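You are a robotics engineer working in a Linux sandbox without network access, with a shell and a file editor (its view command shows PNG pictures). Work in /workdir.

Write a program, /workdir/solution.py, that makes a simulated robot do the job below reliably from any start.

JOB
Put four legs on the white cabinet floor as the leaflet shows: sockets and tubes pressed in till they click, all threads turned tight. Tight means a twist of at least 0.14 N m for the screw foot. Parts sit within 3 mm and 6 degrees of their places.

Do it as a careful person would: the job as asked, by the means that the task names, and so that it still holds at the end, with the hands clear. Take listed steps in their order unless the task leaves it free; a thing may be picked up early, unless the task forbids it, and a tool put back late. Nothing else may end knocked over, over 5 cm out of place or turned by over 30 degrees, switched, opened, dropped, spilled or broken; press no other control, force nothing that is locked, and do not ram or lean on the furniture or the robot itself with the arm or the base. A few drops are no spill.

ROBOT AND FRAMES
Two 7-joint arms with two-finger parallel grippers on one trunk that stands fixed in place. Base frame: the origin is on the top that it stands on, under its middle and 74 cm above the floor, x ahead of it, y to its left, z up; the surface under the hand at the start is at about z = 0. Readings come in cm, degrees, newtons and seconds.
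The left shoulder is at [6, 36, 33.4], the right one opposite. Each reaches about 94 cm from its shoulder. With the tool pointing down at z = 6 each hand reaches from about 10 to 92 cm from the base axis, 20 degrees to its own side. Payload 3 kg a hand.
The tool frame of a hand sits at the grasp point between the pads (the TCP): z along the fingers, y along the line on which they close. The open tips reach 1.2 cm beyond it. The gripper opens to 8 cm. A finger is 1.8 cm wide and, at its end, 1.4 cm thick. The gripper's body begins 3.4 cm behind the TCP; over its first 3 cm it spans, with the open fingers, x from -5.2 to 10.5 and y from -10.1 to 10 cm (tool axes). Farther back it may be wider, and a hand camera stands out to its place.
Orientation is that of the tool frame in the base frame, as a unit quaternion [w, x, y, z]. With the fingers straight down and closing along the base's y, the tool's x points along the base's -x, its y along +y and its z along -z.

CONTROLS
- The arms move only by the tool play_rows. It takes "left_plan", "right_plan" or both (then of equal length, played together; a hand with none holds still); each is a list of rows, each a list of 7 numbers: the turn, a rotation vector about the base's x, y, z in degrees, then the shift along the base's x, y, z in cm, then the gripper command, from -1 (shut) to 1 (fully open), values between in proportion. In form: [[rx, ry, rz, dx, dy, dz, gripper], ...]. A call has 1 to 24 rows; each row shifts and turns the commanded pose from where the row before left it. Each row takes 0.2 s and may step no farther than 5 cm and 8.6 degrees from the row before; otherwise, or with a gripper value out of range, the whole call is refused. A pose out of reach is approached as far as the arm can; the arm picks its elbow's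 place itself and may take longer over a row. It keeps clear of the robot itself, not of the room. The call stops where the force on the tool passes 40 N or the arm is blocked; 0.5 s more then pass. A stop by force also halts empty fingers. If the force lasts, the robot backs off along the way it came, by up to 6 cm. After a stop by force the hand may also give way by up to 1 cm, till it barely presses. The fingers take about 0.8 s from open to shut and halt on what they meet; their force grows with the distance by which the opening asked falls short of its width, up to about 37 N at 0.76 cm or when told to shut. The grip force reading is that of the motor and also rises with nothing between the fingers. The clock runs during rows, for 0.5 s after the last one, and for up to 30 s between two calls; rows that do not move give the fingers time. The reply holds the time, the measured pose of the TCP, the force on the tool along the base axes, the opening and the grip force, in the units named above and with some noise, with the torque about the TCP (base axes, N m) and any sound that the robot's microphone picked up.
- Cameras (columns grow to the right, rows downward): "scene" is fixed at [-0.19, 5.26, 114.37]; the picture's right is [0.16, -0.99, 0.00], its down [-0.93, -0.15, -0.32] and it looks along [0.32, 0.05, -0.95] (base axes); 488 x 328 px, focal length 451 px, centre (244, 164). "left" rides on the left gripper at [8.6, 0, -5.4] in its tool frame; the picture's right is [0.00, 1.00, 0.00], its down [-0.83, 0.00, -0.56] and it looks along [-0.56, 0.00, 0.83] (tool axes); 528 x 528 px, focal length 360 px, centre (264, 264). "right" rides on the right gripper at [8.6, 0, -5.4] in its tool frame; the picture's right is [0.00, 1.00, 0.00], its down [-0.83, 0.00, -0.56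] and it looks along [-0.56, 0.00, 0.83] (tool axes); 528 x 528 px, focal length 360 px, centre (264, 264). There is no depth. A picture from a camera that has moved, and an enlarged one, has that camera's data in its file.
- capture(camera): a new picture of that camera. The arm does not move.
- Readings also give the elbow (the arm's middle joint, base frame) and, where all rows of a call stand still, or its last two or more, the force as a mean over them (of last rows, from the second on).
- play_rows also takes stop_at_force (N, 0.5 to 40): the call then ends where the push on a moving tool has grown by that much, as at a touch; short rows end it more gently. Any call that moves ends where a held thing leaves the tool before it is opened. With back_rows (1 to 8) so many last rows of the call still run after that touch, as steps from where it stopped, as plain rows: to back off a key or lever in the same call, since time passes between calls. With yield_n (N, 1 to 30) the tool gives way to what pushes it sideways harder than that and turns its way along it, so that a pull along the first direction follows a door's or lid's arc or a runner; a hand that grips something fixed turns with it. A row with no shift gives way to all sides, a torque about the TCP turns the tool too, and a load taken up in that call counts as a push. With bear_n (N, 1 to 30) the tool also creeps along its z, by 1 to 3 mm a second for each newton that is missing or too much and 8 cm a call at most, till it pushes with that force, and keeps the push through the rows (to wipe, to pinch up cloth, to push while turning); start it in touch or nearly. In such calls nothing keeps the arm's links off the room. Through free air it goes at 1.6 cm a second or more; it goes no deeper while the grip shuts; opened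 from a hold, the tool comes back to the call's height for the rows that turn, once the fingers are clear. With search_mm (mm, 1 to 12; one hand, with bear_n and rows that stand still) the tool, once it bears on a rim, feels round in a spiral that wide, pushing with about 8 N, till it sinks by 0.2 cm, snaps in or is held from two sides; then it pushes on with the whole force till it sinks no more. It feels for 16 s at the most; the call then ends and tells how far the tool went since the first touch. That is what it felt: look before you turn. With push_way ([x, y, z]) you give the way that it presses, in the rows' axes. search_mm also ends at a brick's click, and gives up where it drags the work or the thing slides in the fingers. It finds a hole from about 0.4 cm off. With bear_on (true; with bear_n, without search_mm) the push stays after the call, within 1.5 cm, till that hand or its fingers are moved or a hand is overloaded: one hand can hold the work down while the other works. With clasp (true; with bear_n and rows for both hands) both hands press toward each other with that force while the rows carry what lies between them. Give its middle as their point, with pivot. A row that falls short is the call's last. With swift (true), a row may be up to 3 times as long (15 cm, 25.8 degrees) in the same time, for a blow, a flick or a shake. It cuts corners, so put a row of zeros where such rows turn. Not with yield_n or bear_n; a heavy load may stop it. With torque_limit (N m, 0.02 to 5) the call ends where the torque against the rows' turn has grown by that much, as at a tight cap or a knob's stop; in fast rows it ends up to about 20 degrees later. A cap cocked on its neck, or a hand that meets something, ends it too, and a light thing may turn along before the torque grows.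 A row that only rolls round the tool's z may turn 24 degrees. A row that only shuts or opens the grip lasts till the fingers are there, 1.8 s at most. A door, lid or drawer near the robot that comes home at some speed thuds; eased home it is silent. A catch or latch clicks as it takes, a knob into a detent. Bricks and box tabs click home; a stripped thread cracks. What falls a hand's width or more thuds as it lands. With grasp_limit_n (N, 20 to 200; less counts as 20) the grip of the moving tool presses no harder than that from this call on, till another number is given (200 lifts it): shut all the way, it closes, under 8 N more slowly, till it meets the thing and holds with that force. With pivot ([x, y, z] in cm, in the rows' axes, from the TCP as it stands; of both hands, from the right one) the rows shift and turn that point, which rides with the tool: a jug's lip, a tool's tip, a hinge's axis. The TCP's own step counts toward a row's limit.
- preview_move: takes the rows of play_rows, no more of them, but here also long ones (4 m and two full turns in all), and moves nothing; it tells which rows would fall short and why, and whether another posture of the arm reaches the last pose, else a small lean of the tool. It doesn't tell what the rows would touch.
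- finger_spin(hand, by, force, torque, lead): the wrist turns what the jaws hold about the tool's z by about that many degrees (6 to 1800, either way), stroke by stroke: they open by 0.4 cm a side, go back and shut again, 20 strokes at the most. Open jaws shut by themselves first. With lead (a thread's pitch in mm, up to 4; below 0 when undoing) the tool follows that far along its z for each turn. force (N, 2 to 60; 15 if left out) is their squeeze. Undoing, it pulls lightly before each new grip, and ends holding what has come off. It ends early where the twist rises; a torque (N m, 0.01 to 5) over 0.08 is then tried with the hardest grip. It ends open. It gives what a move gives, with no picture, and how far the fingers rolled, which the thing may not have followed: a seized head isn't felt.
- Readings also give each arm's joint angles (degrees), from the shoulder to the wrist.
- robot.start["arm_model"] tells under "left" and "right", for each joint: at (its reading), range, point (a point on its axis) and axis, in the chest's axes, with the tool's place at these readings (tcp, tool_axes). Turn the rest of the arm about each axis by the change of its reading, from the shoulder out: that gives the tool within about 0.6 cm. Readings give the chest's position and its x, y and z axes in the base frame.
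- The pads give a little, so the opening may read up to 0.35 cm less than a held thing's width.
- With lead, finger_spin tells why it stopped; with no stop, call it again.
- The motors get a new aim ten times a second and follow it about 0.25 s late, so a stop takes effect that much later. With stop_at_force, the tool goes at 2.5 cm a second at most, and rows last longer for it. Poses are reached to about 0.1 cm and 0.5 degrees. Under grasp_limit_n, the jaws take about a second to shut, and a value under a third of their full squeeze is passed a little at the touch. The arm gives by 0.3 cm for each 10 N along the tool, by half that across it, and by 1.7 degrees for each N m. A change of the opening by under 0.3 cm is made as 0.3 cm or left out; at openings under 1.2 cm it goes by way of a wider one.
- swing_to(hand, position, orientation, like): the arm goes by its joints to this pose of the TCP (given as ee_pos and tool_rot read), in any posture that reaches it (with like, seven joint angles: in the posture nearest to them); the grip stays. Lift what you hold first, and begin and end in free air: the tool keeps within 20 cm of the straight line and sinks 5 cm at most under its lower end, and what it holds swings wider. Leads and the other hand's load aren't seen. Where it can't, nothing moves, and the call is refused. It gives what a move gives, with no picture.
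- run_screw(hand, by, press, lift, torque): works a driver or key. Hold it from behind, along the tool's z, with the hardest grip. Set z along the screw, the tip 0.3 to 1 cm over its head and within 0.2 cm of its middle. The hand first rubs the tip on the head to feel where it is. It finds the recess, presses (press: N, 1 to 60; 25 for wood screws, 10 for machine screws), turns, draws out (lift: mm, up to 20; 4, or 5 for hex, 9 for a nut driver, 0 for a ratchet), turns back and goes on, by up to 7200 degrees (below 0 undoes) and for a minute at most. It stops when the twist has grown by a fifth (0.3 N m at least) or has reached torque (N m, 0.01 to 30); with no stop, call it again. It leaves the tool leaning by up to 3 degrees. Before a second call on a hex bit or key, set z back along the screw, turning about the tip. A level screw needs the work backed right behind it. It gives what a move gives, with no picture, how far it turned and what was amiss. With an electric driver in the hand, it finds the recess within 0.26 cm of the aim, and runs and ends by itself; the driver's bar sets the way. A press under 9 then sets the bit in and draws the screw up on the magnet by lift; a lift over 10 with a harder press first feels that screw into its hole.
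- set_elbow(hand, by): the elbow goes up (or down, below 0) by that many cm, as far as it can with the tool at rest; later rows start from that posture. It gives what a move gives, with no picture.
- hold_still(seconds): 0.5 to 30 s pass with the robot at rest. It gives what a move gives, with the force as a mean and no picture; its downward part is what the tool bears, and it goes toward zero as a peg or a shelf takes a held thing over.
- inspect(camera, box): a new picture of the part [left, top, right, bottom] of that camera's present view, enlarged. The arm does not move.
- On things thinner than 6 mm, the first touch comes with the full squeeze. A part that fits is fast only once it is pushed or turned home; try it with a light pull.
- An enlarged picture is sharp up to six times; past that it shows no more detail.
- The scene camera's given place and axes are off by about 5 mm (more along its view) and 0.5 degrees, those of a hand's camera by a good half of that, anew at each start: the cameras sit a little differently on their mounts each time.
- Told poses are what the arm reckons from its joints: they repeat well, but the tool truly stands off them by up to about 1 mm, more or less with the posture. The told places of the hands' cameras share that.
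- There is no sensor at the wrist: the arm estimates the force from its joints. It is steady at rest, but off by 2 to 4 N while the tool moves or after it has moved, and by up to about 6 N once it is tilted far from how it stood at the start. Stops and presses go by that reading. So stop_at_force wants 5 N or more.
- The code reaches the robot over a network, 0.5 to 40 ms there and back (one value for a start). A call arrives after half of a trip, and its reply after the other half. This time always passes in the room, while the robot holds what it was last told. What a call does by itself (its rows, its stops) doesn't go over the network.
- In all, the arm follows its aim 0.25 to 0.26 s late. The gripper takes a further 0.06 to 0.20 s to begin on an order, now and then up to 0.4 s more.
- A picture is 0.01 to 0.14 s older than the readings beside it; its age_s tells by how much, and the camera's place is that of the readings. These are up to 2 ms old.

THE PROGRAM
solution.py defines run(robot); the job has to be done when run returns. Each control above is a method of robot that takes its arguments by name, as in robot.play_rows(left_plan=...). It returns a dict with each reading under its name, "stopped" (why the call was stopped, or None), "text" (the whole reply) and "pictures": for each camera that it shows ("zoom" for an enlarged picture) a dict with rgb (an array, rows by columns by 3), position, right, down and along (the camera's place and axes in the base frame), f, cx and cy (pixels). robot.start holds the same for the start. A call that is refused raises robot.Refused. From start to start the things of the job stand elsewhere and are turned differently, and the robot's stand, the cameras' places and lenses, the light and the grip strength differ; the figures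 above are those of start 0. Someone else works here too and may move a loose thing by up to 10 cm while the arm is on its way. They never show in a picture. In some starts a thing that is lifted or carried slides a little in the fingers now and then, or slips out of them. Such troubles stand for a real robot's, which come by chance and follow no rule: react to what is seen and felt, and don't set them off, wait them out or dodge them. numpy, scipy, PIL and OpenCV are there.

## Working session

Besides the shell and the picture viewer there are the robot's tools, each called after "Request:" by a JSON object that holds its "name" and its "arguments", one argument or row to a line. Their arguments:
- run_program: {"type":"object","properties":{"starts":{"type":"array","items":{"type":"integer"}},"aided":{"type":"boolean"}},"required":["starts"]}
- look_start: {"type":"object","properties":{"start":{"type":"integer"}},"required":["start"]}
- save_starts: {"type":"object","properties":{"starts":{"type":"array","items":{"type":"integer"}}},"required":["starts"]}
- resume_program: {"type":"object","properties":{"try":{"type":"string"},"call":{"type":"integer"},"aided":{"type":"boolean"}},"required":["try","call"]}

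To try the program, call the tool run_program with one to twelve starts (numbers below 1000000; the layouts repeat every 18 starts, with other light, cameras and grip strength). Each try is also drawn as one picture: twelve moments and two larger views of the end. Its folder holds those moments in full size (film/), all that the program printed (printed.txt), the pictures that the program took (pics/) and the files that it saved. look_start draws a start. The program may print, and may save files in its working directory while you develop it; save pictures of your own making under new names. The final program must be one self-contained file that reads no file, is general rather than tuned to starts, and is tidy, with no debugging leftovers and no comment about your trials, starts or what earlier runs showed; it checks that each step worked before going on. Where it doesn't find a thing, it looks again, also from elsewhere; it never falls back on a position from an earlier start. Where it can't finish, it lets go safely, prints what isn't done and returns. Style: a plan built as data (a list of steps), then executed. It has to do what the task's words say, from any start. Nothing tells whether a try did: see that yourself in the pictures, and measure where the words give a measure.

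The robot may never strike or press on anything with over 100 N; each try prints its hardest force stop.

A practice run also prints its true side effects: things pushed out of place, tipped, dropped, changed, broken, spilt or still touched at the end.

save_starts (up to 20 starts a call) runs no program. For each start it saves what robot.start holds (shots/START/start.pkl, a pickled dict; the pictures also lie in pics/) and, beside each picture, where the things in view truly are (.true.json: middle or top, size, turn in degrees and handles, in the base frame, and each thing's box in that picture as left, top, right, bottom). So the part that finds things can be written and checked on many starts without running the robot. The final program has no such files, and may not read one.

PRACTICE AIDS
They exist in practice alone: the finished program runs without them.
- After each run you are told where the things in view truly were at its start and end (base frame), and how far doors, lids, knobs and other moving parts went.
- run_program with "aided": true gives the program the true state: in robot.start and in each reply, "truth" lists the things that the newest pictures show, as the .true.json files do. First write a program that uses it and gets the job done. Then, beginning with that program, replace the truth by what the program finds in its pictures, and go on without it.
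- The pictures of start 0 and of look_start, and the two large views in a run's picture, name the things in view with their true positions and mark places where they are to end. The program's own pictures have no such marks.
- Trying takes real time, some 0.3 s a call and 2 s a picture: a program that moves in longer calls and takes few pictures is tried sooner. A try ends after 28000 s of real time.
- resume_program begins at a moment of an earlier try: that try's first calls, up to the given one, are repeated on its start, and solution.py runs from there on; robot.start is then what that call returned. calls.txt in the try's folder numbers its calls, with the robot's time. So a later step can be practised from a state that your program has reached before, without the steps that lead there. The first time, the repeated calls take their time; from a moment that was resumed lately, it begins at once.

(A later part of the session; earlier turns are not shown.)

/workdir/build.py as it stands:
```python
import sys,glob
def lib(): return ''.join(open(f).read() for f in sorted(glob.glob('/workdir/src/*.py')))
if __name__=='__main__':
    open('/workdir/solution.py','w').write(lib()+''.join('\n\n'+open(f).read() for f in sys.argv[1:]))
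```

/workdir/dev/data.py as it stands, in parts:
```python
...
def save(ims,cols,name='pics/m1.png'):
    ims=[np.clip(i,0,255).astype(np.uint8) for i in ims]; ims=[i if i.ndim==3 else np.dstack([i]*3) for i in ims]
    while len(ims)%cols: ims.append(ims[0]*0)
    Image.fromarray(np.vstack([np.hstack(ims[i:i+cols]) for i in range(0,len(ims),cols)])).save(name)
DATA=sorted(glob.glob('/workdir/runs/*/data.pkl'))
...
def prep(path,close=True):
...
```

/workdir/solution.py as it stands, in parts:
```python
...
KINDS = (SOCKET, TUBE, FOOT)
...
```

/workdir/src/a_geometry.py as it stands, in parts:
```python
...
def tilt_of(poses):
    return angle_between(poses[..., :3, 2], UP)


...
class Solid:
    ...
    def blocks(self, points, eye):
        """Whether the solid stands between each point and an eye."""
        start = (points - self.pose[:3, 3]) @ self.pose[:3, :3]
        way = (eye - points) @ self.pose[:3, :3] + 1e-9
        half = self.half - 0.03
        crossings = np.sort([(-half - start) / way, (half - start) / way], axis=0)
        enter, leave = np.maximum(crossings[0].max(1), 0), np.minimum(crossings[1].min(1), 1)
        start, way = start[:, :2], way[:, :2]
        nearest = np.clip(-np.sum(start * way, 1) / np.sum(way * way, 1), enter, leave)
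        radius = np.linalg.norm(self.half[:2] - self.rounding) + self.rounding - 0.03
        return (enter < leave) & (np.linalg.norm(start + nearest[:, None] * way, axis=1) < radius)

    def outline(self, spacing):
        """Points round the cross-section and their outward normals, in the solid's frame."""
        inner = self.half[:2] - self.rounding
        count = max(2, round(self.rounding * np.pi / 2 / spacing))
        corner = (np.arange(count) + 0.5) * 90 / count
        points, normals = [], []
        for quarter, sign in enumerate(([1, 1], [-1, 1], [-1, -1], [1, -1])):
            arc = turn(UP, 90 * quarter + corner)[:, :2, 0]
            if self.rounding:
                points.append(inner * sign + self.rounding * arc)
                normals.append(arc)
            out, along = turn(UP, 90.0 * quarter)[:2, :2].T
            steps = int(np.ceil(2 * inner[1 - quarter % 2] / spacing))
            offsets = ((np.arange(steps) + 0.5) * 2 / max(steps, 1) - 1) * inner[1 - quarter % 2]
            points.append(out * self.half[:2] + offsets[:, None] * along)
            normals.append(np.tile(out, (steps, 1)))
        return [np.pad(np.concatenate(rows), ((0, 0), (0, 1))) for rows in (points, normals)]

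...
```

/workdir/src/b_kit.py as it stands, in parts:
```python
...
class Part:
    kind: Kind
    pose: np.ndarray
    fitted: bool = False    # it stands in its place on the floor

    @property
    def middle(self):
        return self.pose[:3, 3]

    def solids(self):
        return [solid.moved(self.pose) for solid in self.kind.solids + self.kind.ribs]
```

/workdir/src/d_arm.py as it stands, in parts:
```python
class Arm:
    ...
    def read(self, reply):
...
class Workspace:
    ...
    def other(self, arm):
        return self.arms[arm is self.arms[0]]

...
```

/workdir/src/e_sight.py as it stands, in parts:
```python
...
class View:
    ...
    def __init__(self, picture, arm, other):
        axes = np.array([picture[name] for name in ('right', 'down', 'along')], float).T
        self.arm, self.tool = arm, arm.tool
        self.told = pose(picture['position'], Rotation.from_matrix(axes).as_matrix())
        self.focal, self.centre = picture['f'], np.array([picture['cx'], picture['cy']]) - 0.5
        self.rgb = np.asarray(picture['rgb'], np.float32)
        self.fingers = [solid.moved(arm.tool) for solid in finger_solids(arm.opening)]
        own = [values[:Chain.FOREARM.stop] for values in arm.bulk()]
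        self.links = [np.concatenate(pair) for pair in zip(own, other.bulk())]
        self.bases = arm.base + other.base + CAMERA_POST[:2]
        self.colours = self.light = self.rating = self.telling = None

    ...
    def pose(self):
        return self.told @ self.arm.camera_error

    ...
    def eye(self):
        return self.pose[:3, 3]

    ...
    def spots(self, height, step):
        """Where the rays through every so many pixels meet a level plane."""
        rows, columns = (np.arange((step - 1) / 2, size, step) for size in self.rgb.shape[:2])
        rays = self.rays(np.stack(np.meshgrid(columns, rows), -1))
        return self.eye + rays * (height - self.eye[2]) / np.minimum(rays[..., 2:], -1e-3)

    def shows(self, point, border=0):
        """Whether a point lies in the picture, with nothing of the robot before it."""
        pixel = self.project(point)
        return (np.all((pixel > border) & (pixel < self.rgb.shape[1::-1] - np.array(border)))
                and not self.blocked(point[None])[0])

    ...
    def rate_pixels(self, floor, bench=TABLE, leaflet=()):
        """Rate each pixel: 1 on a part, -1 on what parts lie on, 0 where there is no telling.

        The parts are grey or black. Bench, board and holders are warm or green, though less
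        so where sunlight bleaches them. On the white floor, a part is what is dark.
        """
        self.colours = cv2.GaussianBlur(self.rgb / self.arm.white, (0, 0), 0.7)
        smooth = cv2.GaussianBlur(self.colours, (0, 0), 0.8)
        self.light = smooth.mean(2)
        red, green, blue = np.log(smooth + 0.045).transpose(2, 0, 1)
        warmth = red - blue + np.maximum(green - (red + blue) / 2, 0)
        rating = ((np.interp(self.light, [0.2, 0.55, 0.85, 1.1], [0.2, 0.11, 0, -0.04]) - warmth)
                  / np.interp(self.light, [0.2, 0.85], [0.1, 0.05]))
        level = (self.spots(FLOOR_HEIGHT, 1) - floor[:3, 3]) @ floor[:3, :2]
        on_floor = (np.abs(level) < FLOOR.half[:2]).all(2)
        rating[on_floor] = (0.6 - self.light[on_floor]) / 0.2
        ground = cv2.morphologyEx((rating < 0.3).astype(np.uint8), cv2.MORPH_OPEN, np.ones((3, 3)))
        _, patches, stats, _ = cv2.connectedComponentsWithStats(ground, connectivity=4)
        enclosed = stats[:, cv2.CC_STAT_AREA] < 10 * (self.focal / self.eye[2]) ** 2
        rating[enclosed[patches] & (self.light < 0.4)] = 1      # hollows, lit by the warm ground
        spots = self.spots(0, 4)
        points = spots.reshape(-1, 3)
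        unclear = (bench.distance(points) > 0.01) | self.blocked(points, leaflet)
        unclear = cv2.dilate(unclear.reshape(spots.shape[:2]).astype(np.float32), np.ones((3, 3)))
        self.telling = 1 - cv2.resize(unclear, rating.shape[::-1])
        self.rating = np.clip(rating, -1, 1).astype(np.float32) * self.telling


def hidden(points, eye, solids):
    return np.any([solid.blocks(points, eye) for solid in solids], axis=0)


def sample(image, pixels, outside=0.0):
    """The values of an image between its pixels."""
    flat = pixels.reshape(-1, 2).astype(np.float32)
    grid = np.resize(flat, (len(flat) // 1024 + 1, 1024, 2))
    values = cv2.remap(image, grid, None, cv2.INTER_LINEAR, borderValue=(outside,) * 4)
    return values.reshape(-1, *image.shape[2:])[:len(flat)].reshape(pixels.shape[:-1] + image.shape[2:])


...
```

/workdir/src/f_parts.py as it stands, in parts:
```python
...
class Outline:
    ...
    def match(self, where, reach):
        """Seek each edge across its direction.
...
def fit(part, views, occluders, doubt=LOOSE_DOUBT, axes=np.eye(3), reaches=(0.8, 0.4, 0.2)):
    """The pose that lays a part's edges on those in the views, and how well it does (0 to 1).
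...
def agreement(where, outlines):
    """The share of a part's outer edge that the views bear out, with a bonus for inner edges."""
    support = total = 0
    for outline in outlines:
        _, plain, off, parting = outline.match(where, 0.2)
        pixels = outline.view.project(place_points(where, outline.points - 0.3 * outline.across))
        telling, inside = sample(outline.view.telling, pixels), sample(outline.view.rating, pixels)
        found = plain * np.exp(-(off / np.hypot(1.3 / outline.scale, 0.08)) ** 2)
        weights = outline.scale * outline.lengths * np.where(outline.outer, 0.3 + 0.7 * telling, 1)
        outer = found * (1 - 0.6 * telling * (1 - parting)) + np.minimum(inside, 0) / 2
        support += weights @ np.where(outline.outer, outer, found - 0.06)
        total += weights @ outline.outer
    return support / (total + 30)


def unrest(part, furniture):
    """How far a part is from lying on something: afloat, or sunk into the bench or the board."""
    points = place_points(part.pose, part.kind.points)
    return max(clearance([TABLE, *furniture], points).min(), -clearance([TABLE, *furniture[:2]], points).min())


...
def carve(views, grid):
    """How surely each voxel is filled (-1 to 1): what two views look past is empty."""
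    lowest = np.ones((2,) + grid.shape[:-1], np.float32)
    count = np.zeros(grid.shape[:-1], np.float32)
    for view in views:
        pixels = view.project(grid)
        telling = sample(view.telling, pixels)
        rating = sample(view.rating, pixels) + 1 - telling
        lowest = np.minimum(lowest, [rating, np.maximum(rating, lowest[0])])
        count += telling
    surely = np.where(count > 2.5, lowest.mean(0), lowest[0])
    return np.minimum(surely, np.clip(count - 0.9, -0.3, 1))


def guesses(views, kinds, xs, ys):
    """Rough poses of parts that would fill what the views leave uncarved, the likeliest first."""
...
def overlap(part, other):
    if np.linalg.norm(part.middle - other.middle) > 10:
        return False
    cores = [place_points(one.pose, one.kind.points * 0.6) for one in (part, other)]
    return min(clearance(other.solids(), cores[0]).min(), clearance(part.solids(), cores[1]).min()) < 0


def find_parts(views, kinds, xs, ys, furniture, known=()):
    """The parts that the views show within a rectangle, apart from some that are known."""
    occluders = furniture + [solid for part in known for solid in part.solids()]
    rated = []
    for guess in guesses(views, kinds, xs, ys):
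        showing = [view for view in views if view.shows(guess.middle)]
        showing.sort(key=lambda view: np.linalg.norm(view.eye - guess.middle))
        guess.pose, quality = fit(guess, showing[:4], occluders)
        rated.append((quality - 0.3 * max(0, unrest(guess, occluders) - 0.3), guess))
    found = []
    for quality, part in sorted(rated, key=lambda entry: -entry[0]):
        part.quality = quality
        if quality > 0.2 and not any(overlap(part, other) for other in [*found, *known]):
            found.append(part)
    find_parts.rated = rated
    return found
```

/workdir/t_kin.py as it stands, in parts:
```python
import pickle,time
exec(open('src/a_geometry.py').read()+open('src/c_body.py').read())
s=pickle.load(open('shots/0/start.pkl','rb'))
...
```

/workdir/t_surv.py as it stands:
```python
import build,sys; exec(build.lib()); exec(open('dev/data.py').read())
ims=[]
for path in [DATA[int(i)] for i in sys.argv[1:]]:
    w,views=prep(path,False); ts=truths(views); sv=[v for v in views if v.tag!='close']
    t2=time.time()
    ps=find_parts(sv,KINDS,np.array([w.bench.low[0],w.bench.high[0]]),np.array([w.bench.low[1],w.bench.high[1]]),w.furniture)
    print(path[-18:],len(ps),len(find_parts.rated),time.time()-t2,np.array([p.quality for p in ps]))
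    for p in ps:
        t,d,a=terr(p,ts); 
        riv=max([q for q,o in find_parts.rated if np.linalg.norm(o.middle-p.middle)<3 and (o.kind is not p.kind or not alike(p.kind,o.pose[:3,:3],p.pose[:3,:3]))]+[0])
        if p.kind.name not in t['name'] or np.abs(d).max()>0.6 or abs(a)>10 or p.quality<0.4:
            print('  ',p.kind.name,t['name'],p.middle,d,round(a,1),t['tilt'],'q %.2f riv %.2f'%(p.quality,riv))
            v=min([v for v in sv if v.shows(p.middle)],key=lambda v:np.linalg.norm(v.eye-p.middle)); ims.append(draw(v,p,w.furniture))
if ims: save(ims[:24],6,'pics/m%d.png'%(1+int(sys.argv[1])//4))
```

View /workdir/pics/m1.png

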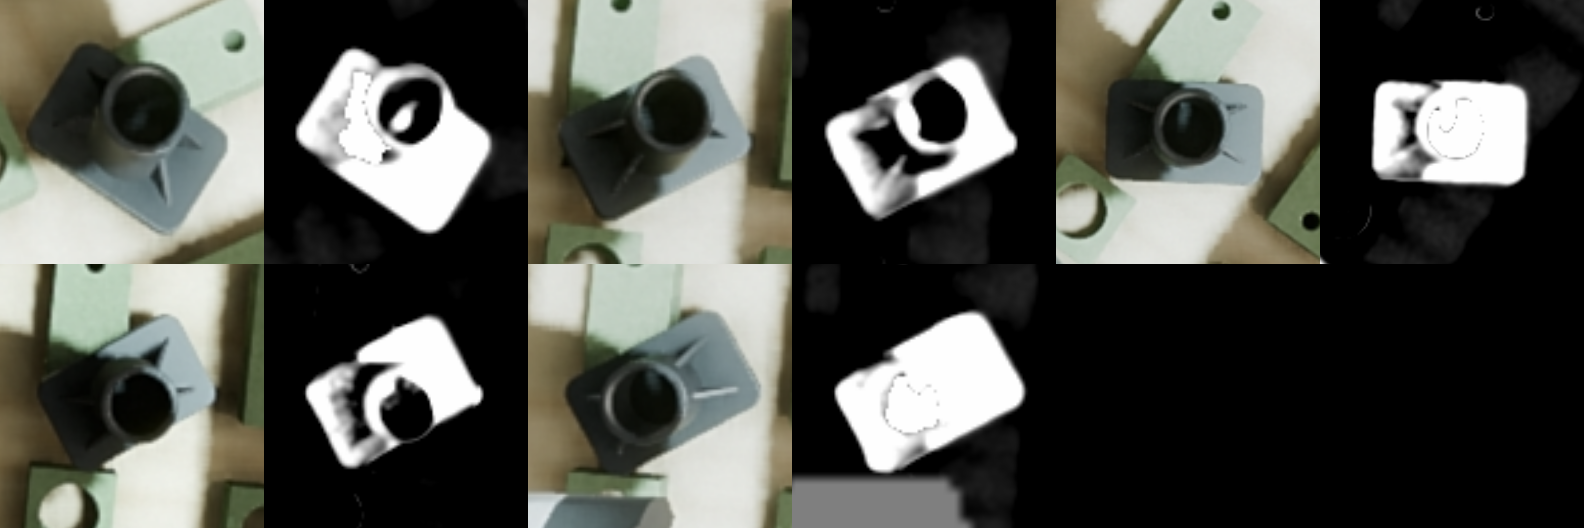

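```bash
cd /workdir && python - <<'EOF'
s=open('src/e_sight.py').read()
a=s.index("        ground = cv2.morph"); b=s.index("        spots = self.spots(0, 4)")
s=s[:a]+s[b:]
s=s.replace('''        self.rating = np.clip(rating, -1, 1).astype(np.float32) * self.telling
''','''        self.rating = np.clip(rating, -1, 1).astype(np.float32) * self.telling
        # Light from the ground tints a part's hollows, so dark gaps in a part count as filled.
        gap = np.ones((int(1.5 * self.focal / self.eye[2]) * 2 + 1,) * 2)
        closed = cv2.morphologyEx(cv2.medianBlur(self.rating, 3), cv2.MORPH_CLOSE, gap)
        self.filling = np.where(light < 0.33, closed * self.telling, self.rating)
''').replace("self.light = self.rating = self.telling = None","self.rating = self.filling = self.telling = None").replace("self.light","light")
s=s.replace('''    return np.any([solid.blocks(points, eye) for solid in solids], axis=0)
''','''    """Whether one of some solids stands between each point and an eye."""
    result = np.zeros(len(points), bool)
    if len(points):
        middle = points.mean(0)
        way, offsets = eye - middle, np.array([solid.pose[:3, 3] for solid in solids]) - middle
        aside = offsets - np.clip(offsets @ way / (way @ way), 0, 1)[:, None] * way
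        gaps = np.linalg.norm(aside, axis=1) - np.linalg.norm([solid.half for solid in solids], axis=1)
        for index in np.flatnonzero(gaps < np.linalg.norm(points - middle, axis=1).max()):
            result |= solids[index].blocks(points, eye)
    return result
''')
open('src/e_sight.py','w').write(s)
s=open('src/a_geometry.py').read()
a=s.index("        start = (points - self.pose[:3, 3]) @ self.pose[:3, :3]\n        way"); b=s.index("    def outline(")
s=s[:a]+'''        start = self.pose[:3, :3].T @ (points - self.pose[:3, 3]).T
        way = self.pose[:3, :3].T @ (eye - points).T + 1e-9
        middles, spans = -start / way, np.abs((self.half[:, None] - 0.03) / way)
        enter, leave = (middles - spans).max(0, initial=0), (middles + spans).min(0, initial=1)
        nearest = np.clip(-np.sum(start[:2] * way[:2], 0) / np.sum(way[:2] ** 2, 0), enter, leave)
        radius = np.hypot(*self.half[:2] - self.rounding) + self.rounding - 0.03
        return (enter < leave) & (np.hypot(*start[:2] + nearest * way[:2]) < radius)

'''+s[b:]
open('src/a_geometry.py','w').write(s)
s=open('src/f_parts.py').read()
s=s.replace("sample(view.rating, pixels) + 1 - telling","sample(view.filling, pixels) + 1 - telling").replace("sample(outline.view.rating, pixels)","sample(outline.view.filling, pixels)")
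a=s.index("def find_parts(")
s=s[:a]+'''def find_parts(views, kinds, xs, ys, furniture, known=()):
    """The parts that the views show within a rectangle, apart from some that are known."""
    occluders = furniture + [solid for part in known for solid in part.solids()]

    def refine(part, **options):
        showing = sorted((view for view in views if view.shows(part.middle)),
                         key=lambda view: np.linalg.norm(view.eye - part.middle))
        part.pose, quality = fit(part, showing[:4], occluders, **options)
        part.quality = quality - 0.3 * max(0, unrest(part, occluders) - 0.3)

    rough = guesses(views, kinds, xs, ys)
    for part in rough:
        refine(part, reaches=(0.8,))
    rough = [part for part in rough if not any(
        other.quality > part.quality + 0.3 and np.linalg.norm(other.middle - part.middle) < 3 for other in rough)]
    for part in rough:
        refine(part, reaches=(0.5, 0.25))
    found = []
    for part in sorted(rough, key=lambda part: -part.quality):
        if part.quality > 0.25 and not any(overlap(part, other) for other in [*found, *known]):
            found.append(part)
    find_parts.rated = [(p.quality,p) for p in rough]
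    return found
'''
open('src/f_parts.py','w').write(s)
s=open('src/b_kit.py').read()
s=s.replace("    fitted: bool = False    # it stands in its place on the floor\n","    fitted: bool = False    # it stands in its place on the floor\n    quality: float = 0.0    # how well the pictures bear out its pose\n")
open('src/b_kit.py','w').write(s)
EOF
export OMP_NUM_THREADS=1 OPENBLAS_NUM_THREADS=1
cat > t_all.sh <<'EOF'
export OMP_NUM_THREADS=1 OPENBLAS_NUM_THREADS=1
python t_close.py 0 1 2 3 > a.txt & python t_close.py 4 5 6 7 > b.txt; wait; cat a.txt b.txt | grep -E 'BAD|NONE|Err'; cat a.txt b.txt | python -c "
import sys,re
import numpy as np
R={}
for l in sys.stdin:
    m=re.match(r'\s+(\w+) .*\] \[(.*)\] (\S+) (\d+) q (\S+) riv (\S+)',l)
    if m: R.setdefault(m[1],[]).append([*map(float,m[2].split()),float(m[3]),float(m[5]),float(m[5])-float(m[6])])
np.set_printoptions(precision=2,suppress=True)
for k,a in R.items(): a=np.array(a); print(k,a.mean(0),a.std(0),a.min(0))
"
python t_surv.py 0 1 2 3 > a2.txt & python t_surv.py 4 5 6 7 > b2.txt; wait; cat a2.txt b2.txt
EOF
bash t_all.sh
```

```text
   tube leg tube [39.83 -8.51  3.27] [-0.17 -0.01  0.07] 5.4 90 q 0.51 riv 0.39 2 4 0.5s BAD
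   tube leg tube [42.17 24.1   3.5 ] [-0.13  0.1   0.3 ] 0.4 90 q 0.66 riv 0.48 2 3 0.5s BAD
  NONE screw foot [ 43.8 -33.6   1.9]
   foot screw foot [ 45.68 -19.28   3.7 ] [-0.02  0.22 -0.1 ] 4.6 0 q 0.54 riv 0.00 2 2 0.3s BAD
socket [-0.05  0.02  0.1   0.47  0.88  0.86] [0.07 0.07 0.1  0.82 0.09 0.11] [-0.14 -0.12 -0.18 -1.6   0.68  0.52]
tube [-0.04  0.05  0.07  0.11  0.71  0.37] [0.07 0.09 0.1  1.47 0.13 0.28] [-0.19 -0.11 -0.16 -2.5   0.47  0.06]
foot [-0.03  0.05  0.01  1.08  0.72  0.71] [0.08 0.11 0.08 1.39 0.08 0.09] [-0.14 -0.14 -0.17 -1.9   0.54  0.53]
0_start12/data.pkl 12 34 9.484951972961426 [0.87 0.78 0.78 0.74 0.68 0.61 0.61 0.59 0.59 0.52 0.51 0.46]
0_start13/data.pkl 12 35 7.505795478820801 [0.96 0.91 0.91 0.89 0.89 0.85 0.84 0.72 0.67 0.62 0.52 0.42]
0_start14/data.pkl 12 36 6.35723352432251 [1.01 0.95 0.84 0.82 0.82 0.72 0.7  0.64 0.62 0.58 0.56 0.56]
   foot screw foot [50.83 51.66  3.84] [0.23 0.26 0.04] 12.5 0 q 0.56 riv 0.00
0_start15/data.pkl 12 36 7.7898948192596436 [0.95 0.95 0.93 0.93 0.8  0.77 0.73 0.73 0.71 0.69 0.69 0.58]
0_start17/data.pkl 12 38 8.836976289749146 [1.07 1.02 0.87 0.86 0.84 0.84 0.79 0.77 0.74 0.73 0.61 0.45]
   foot screw foot [ 41.5  -30.81   3.84] [-0.1  -0.31  0.04] 10.5 0 q 0.61 riv 0.00
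20_start2/data.pkl 12 41 8.02020812034607 [0.97 0.93 0.89 0.78 0.75 0.73 0.72 0.72 0.65 0.6  0.55 0.46]
20_start7/data.pkl 12 28 5.913038492202759 [1.04 1.03 1.01 0.97 0.95 0.94 0.87 0.85 0.78 0.77 0.68 0.63]
20_start9/data.pkl 12 31 7.600071668624878 [1.05 0.98 0.91 0.91 0.8  0.76 0.7  0.67 0.64 0.63 0.57 0.57]
```

```bash
cd /workdir && cat > t.py <<'EOF'
import build; exec(build.lib()); exec(open('dev/data.py').read())
w,views=prep(DATA[2]); ims=[]
c=np.array([43.8,-33.6,1.9]); vs=[v for v in views if v.tag=='close' and np.linalg.norm(v.e['at']-c)<1]
for v in vs: ims+=[v.rgb[64:464,64:464],(v.rating[64:464,64:464]+1)*127,(v.filling[64:464,64:464]+1)*127]
g=guesses(vs,KINDS,c[0]+np.array([-3,3]),c[1]+np.array([-3,3]))
for p in g: print(p.kind.name,p.middle,tilt_of(p.pose).round(),fit(p,vs,w.furniture)[1].round(2))
save(ims,3)
EOF
python t.py | cut -c1-150
```

```text
socket [ 44.3  -34.6    2.07] 0.0 -0.1
socket [ 44.3  -34.1    2.07] 0.0 -0.1
socket [ 44.8  -33.6    2.06] 25.0 -0.04
socket [ 44.3  -34.1    2.06] 25.0 -0.1
socket [ 44.3  -33.6    2.41] 104.0 0.02
socket [ 44.3  -34.1    2.41] 104.0 -0.12
socket [ 45.8  -33.1    2.02] 180.0 -0.09
tube [ 44.8  -33.1    1.66] 90.0 -0.01
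tube [ 44.3  -34.6    1.66] 90.0 0.02
foot [ 44.3  -33.6    2.22] 0.0 0.29
foot [ 45.3  -33.1    1.86] 64.0 0.13
foot [ 44.8  -34.6    1.86] 64.0 0.2
foot [ 43.8  -34.1    2.46] 90.0 0.14
foot [ 45.3  -33.1    2.46] 90.0 0.13
foot [ 43.8 -34.1   2.2] 180.0 0.12
foot [ 43.3  -35.6    1.86] 64.0 0.14
foot [ 42.3  -34.1    1.86] 64.0 0.13
foot [ 42.3  -34.1    2.46] 90.0 0.15
foot [ 42.8  -35.1    2.46] 90.0 0.08
foot [ 42.3  -32.6    3.36] 64.0 0.04
foot [ 42.3  -32.6    5.96] 90.0 -0.15
```

View /workdir/pics/m1.png

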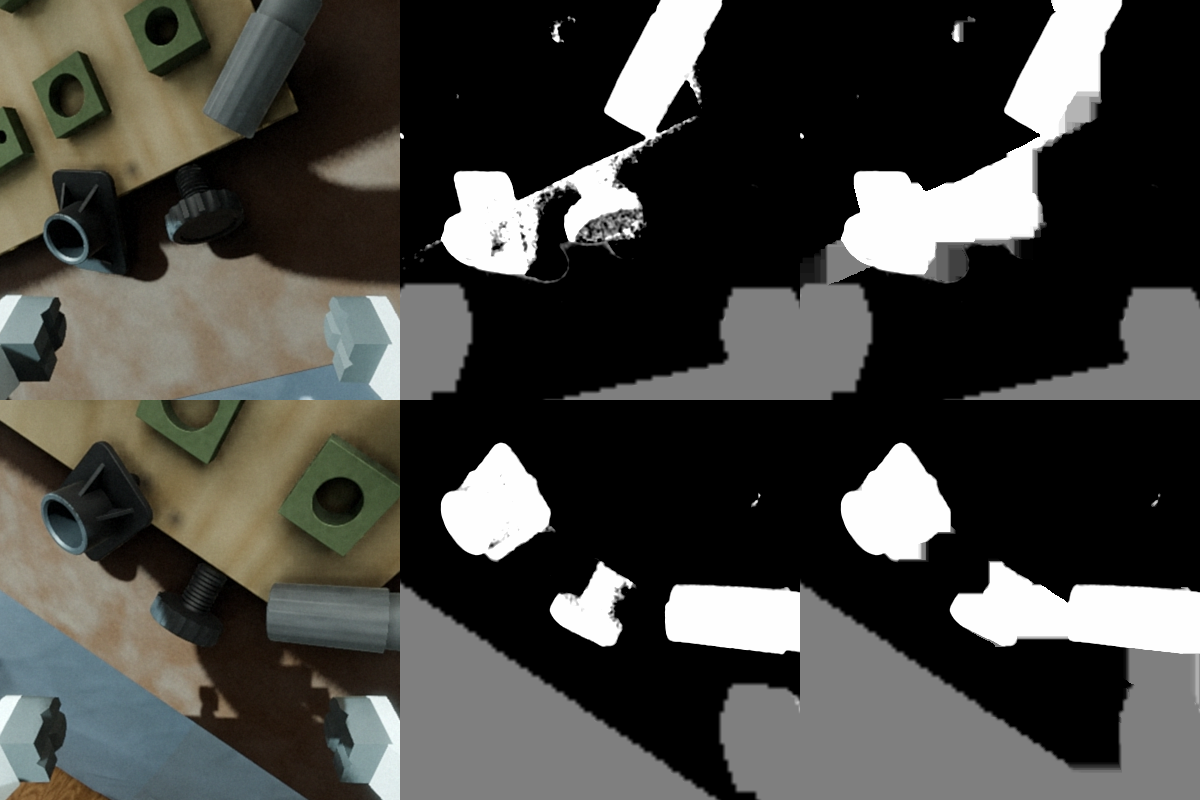

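```bash
cd /workdir && sed -i 's/np.where(light < 0.33, closed \* self.telling, self.rating)/np.where((light < 0.33) \& (red - green < 0.12), closed * self.telling, self.rating)/' src/e_sight.py && bash t_all.sh
```

```text
   tube leg tube [42.17 24.1   3.5 ] [-0.13  0.1   0.3 ] 0.4 90 q 0.66 riv 0.48 2 3 0.5s BAD
   foot screw foot [ 45.68 -19.28   3.7 ] [-0.02  0.22 -0.1 ] 4.6 0 q 0.53 riv 0.00 2 2 0.3s BAD
socket [-0.05  0.02  0.1   0.48  0.88  0.88] [0.07 0.07 0.1  0.86 0.09 0.09] [-0.14 -0.12 -0.18 -1.6   0.68  0.68]
tube [-0.03  0.05  0.08 -0.04  0.71  0.4 ] [0.07 0.09 0.1  1.14 0.13 0.28] [-0.19 -0.11 -0.16 -2.5   0.47  0.05]
foot [-0.03  0.05  0.01  0.98  0.71  0.69] [0.08 0.1  0.09 1.44 0.09 0.11] [-0.14 -0.14 -0.17 -1.9   0.53  0.31]
0_start12/data.pkl 12 29 8.529555320739746 [0.87 0.78 0.78 0.74 0.68 0.61 0.61 0.59 0.59 0.51 0.51 0.46]
0_start13/data.pkl 12 42 6.637076139450073 [0.96 0.91 0.91 0.89 0.89 0.85 0.84 0.72 0.67 0.62 0.52 0.43]
0_start14/data.pkl 12 33 6.489673852920532 [1.01 0.95 0.84 0.82 0.82 0.72 0.7  0.64 0.62 0.58 0.56 0.56]
   foot screw foot [50.83 51.66  3.84] [0.23 0.26 0.04] 12.5 0 q 0.56 riv 0.00
0_start15/data.pkl 12 39 7.646857500076294 [0.95 0.95 0.93 0.93 0.8  0.77 0.73 0.73 0.71 0.69 0.69 0.58]
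0_start17/data.pkl 12 37 8.243911027908325 [1.07 1.02 0.87 0.86 0.84 0.84 0.79 0.77 0.74 0.73 0.61 0.45]
   foot screw foot [ 41.5  -30.81   3.84] [-0.1  -0.31  0.04] 10.5 0 q 0.61 riv 0.00
20_start2/data.pkl 12 45 7.261785507202148 [0.97 0.93 0.89 0.78 0.75 0.73 0.72 0.72 0.65 0.6  0.55 0.46]
20_start7/data.pkl 12 29 6.580375671386719 [1.04 1.03 1.01 0.97 0.95 0.94 0.87 0.85 0.78 0.77 0.67 0.63]
20_start9/data.pkl 12 31 6.937088489532471 [1.05 0.98 0.91 0.91 0.8  0.76 0.7  0.67 0.64 0.63 0.57 0.57]
```

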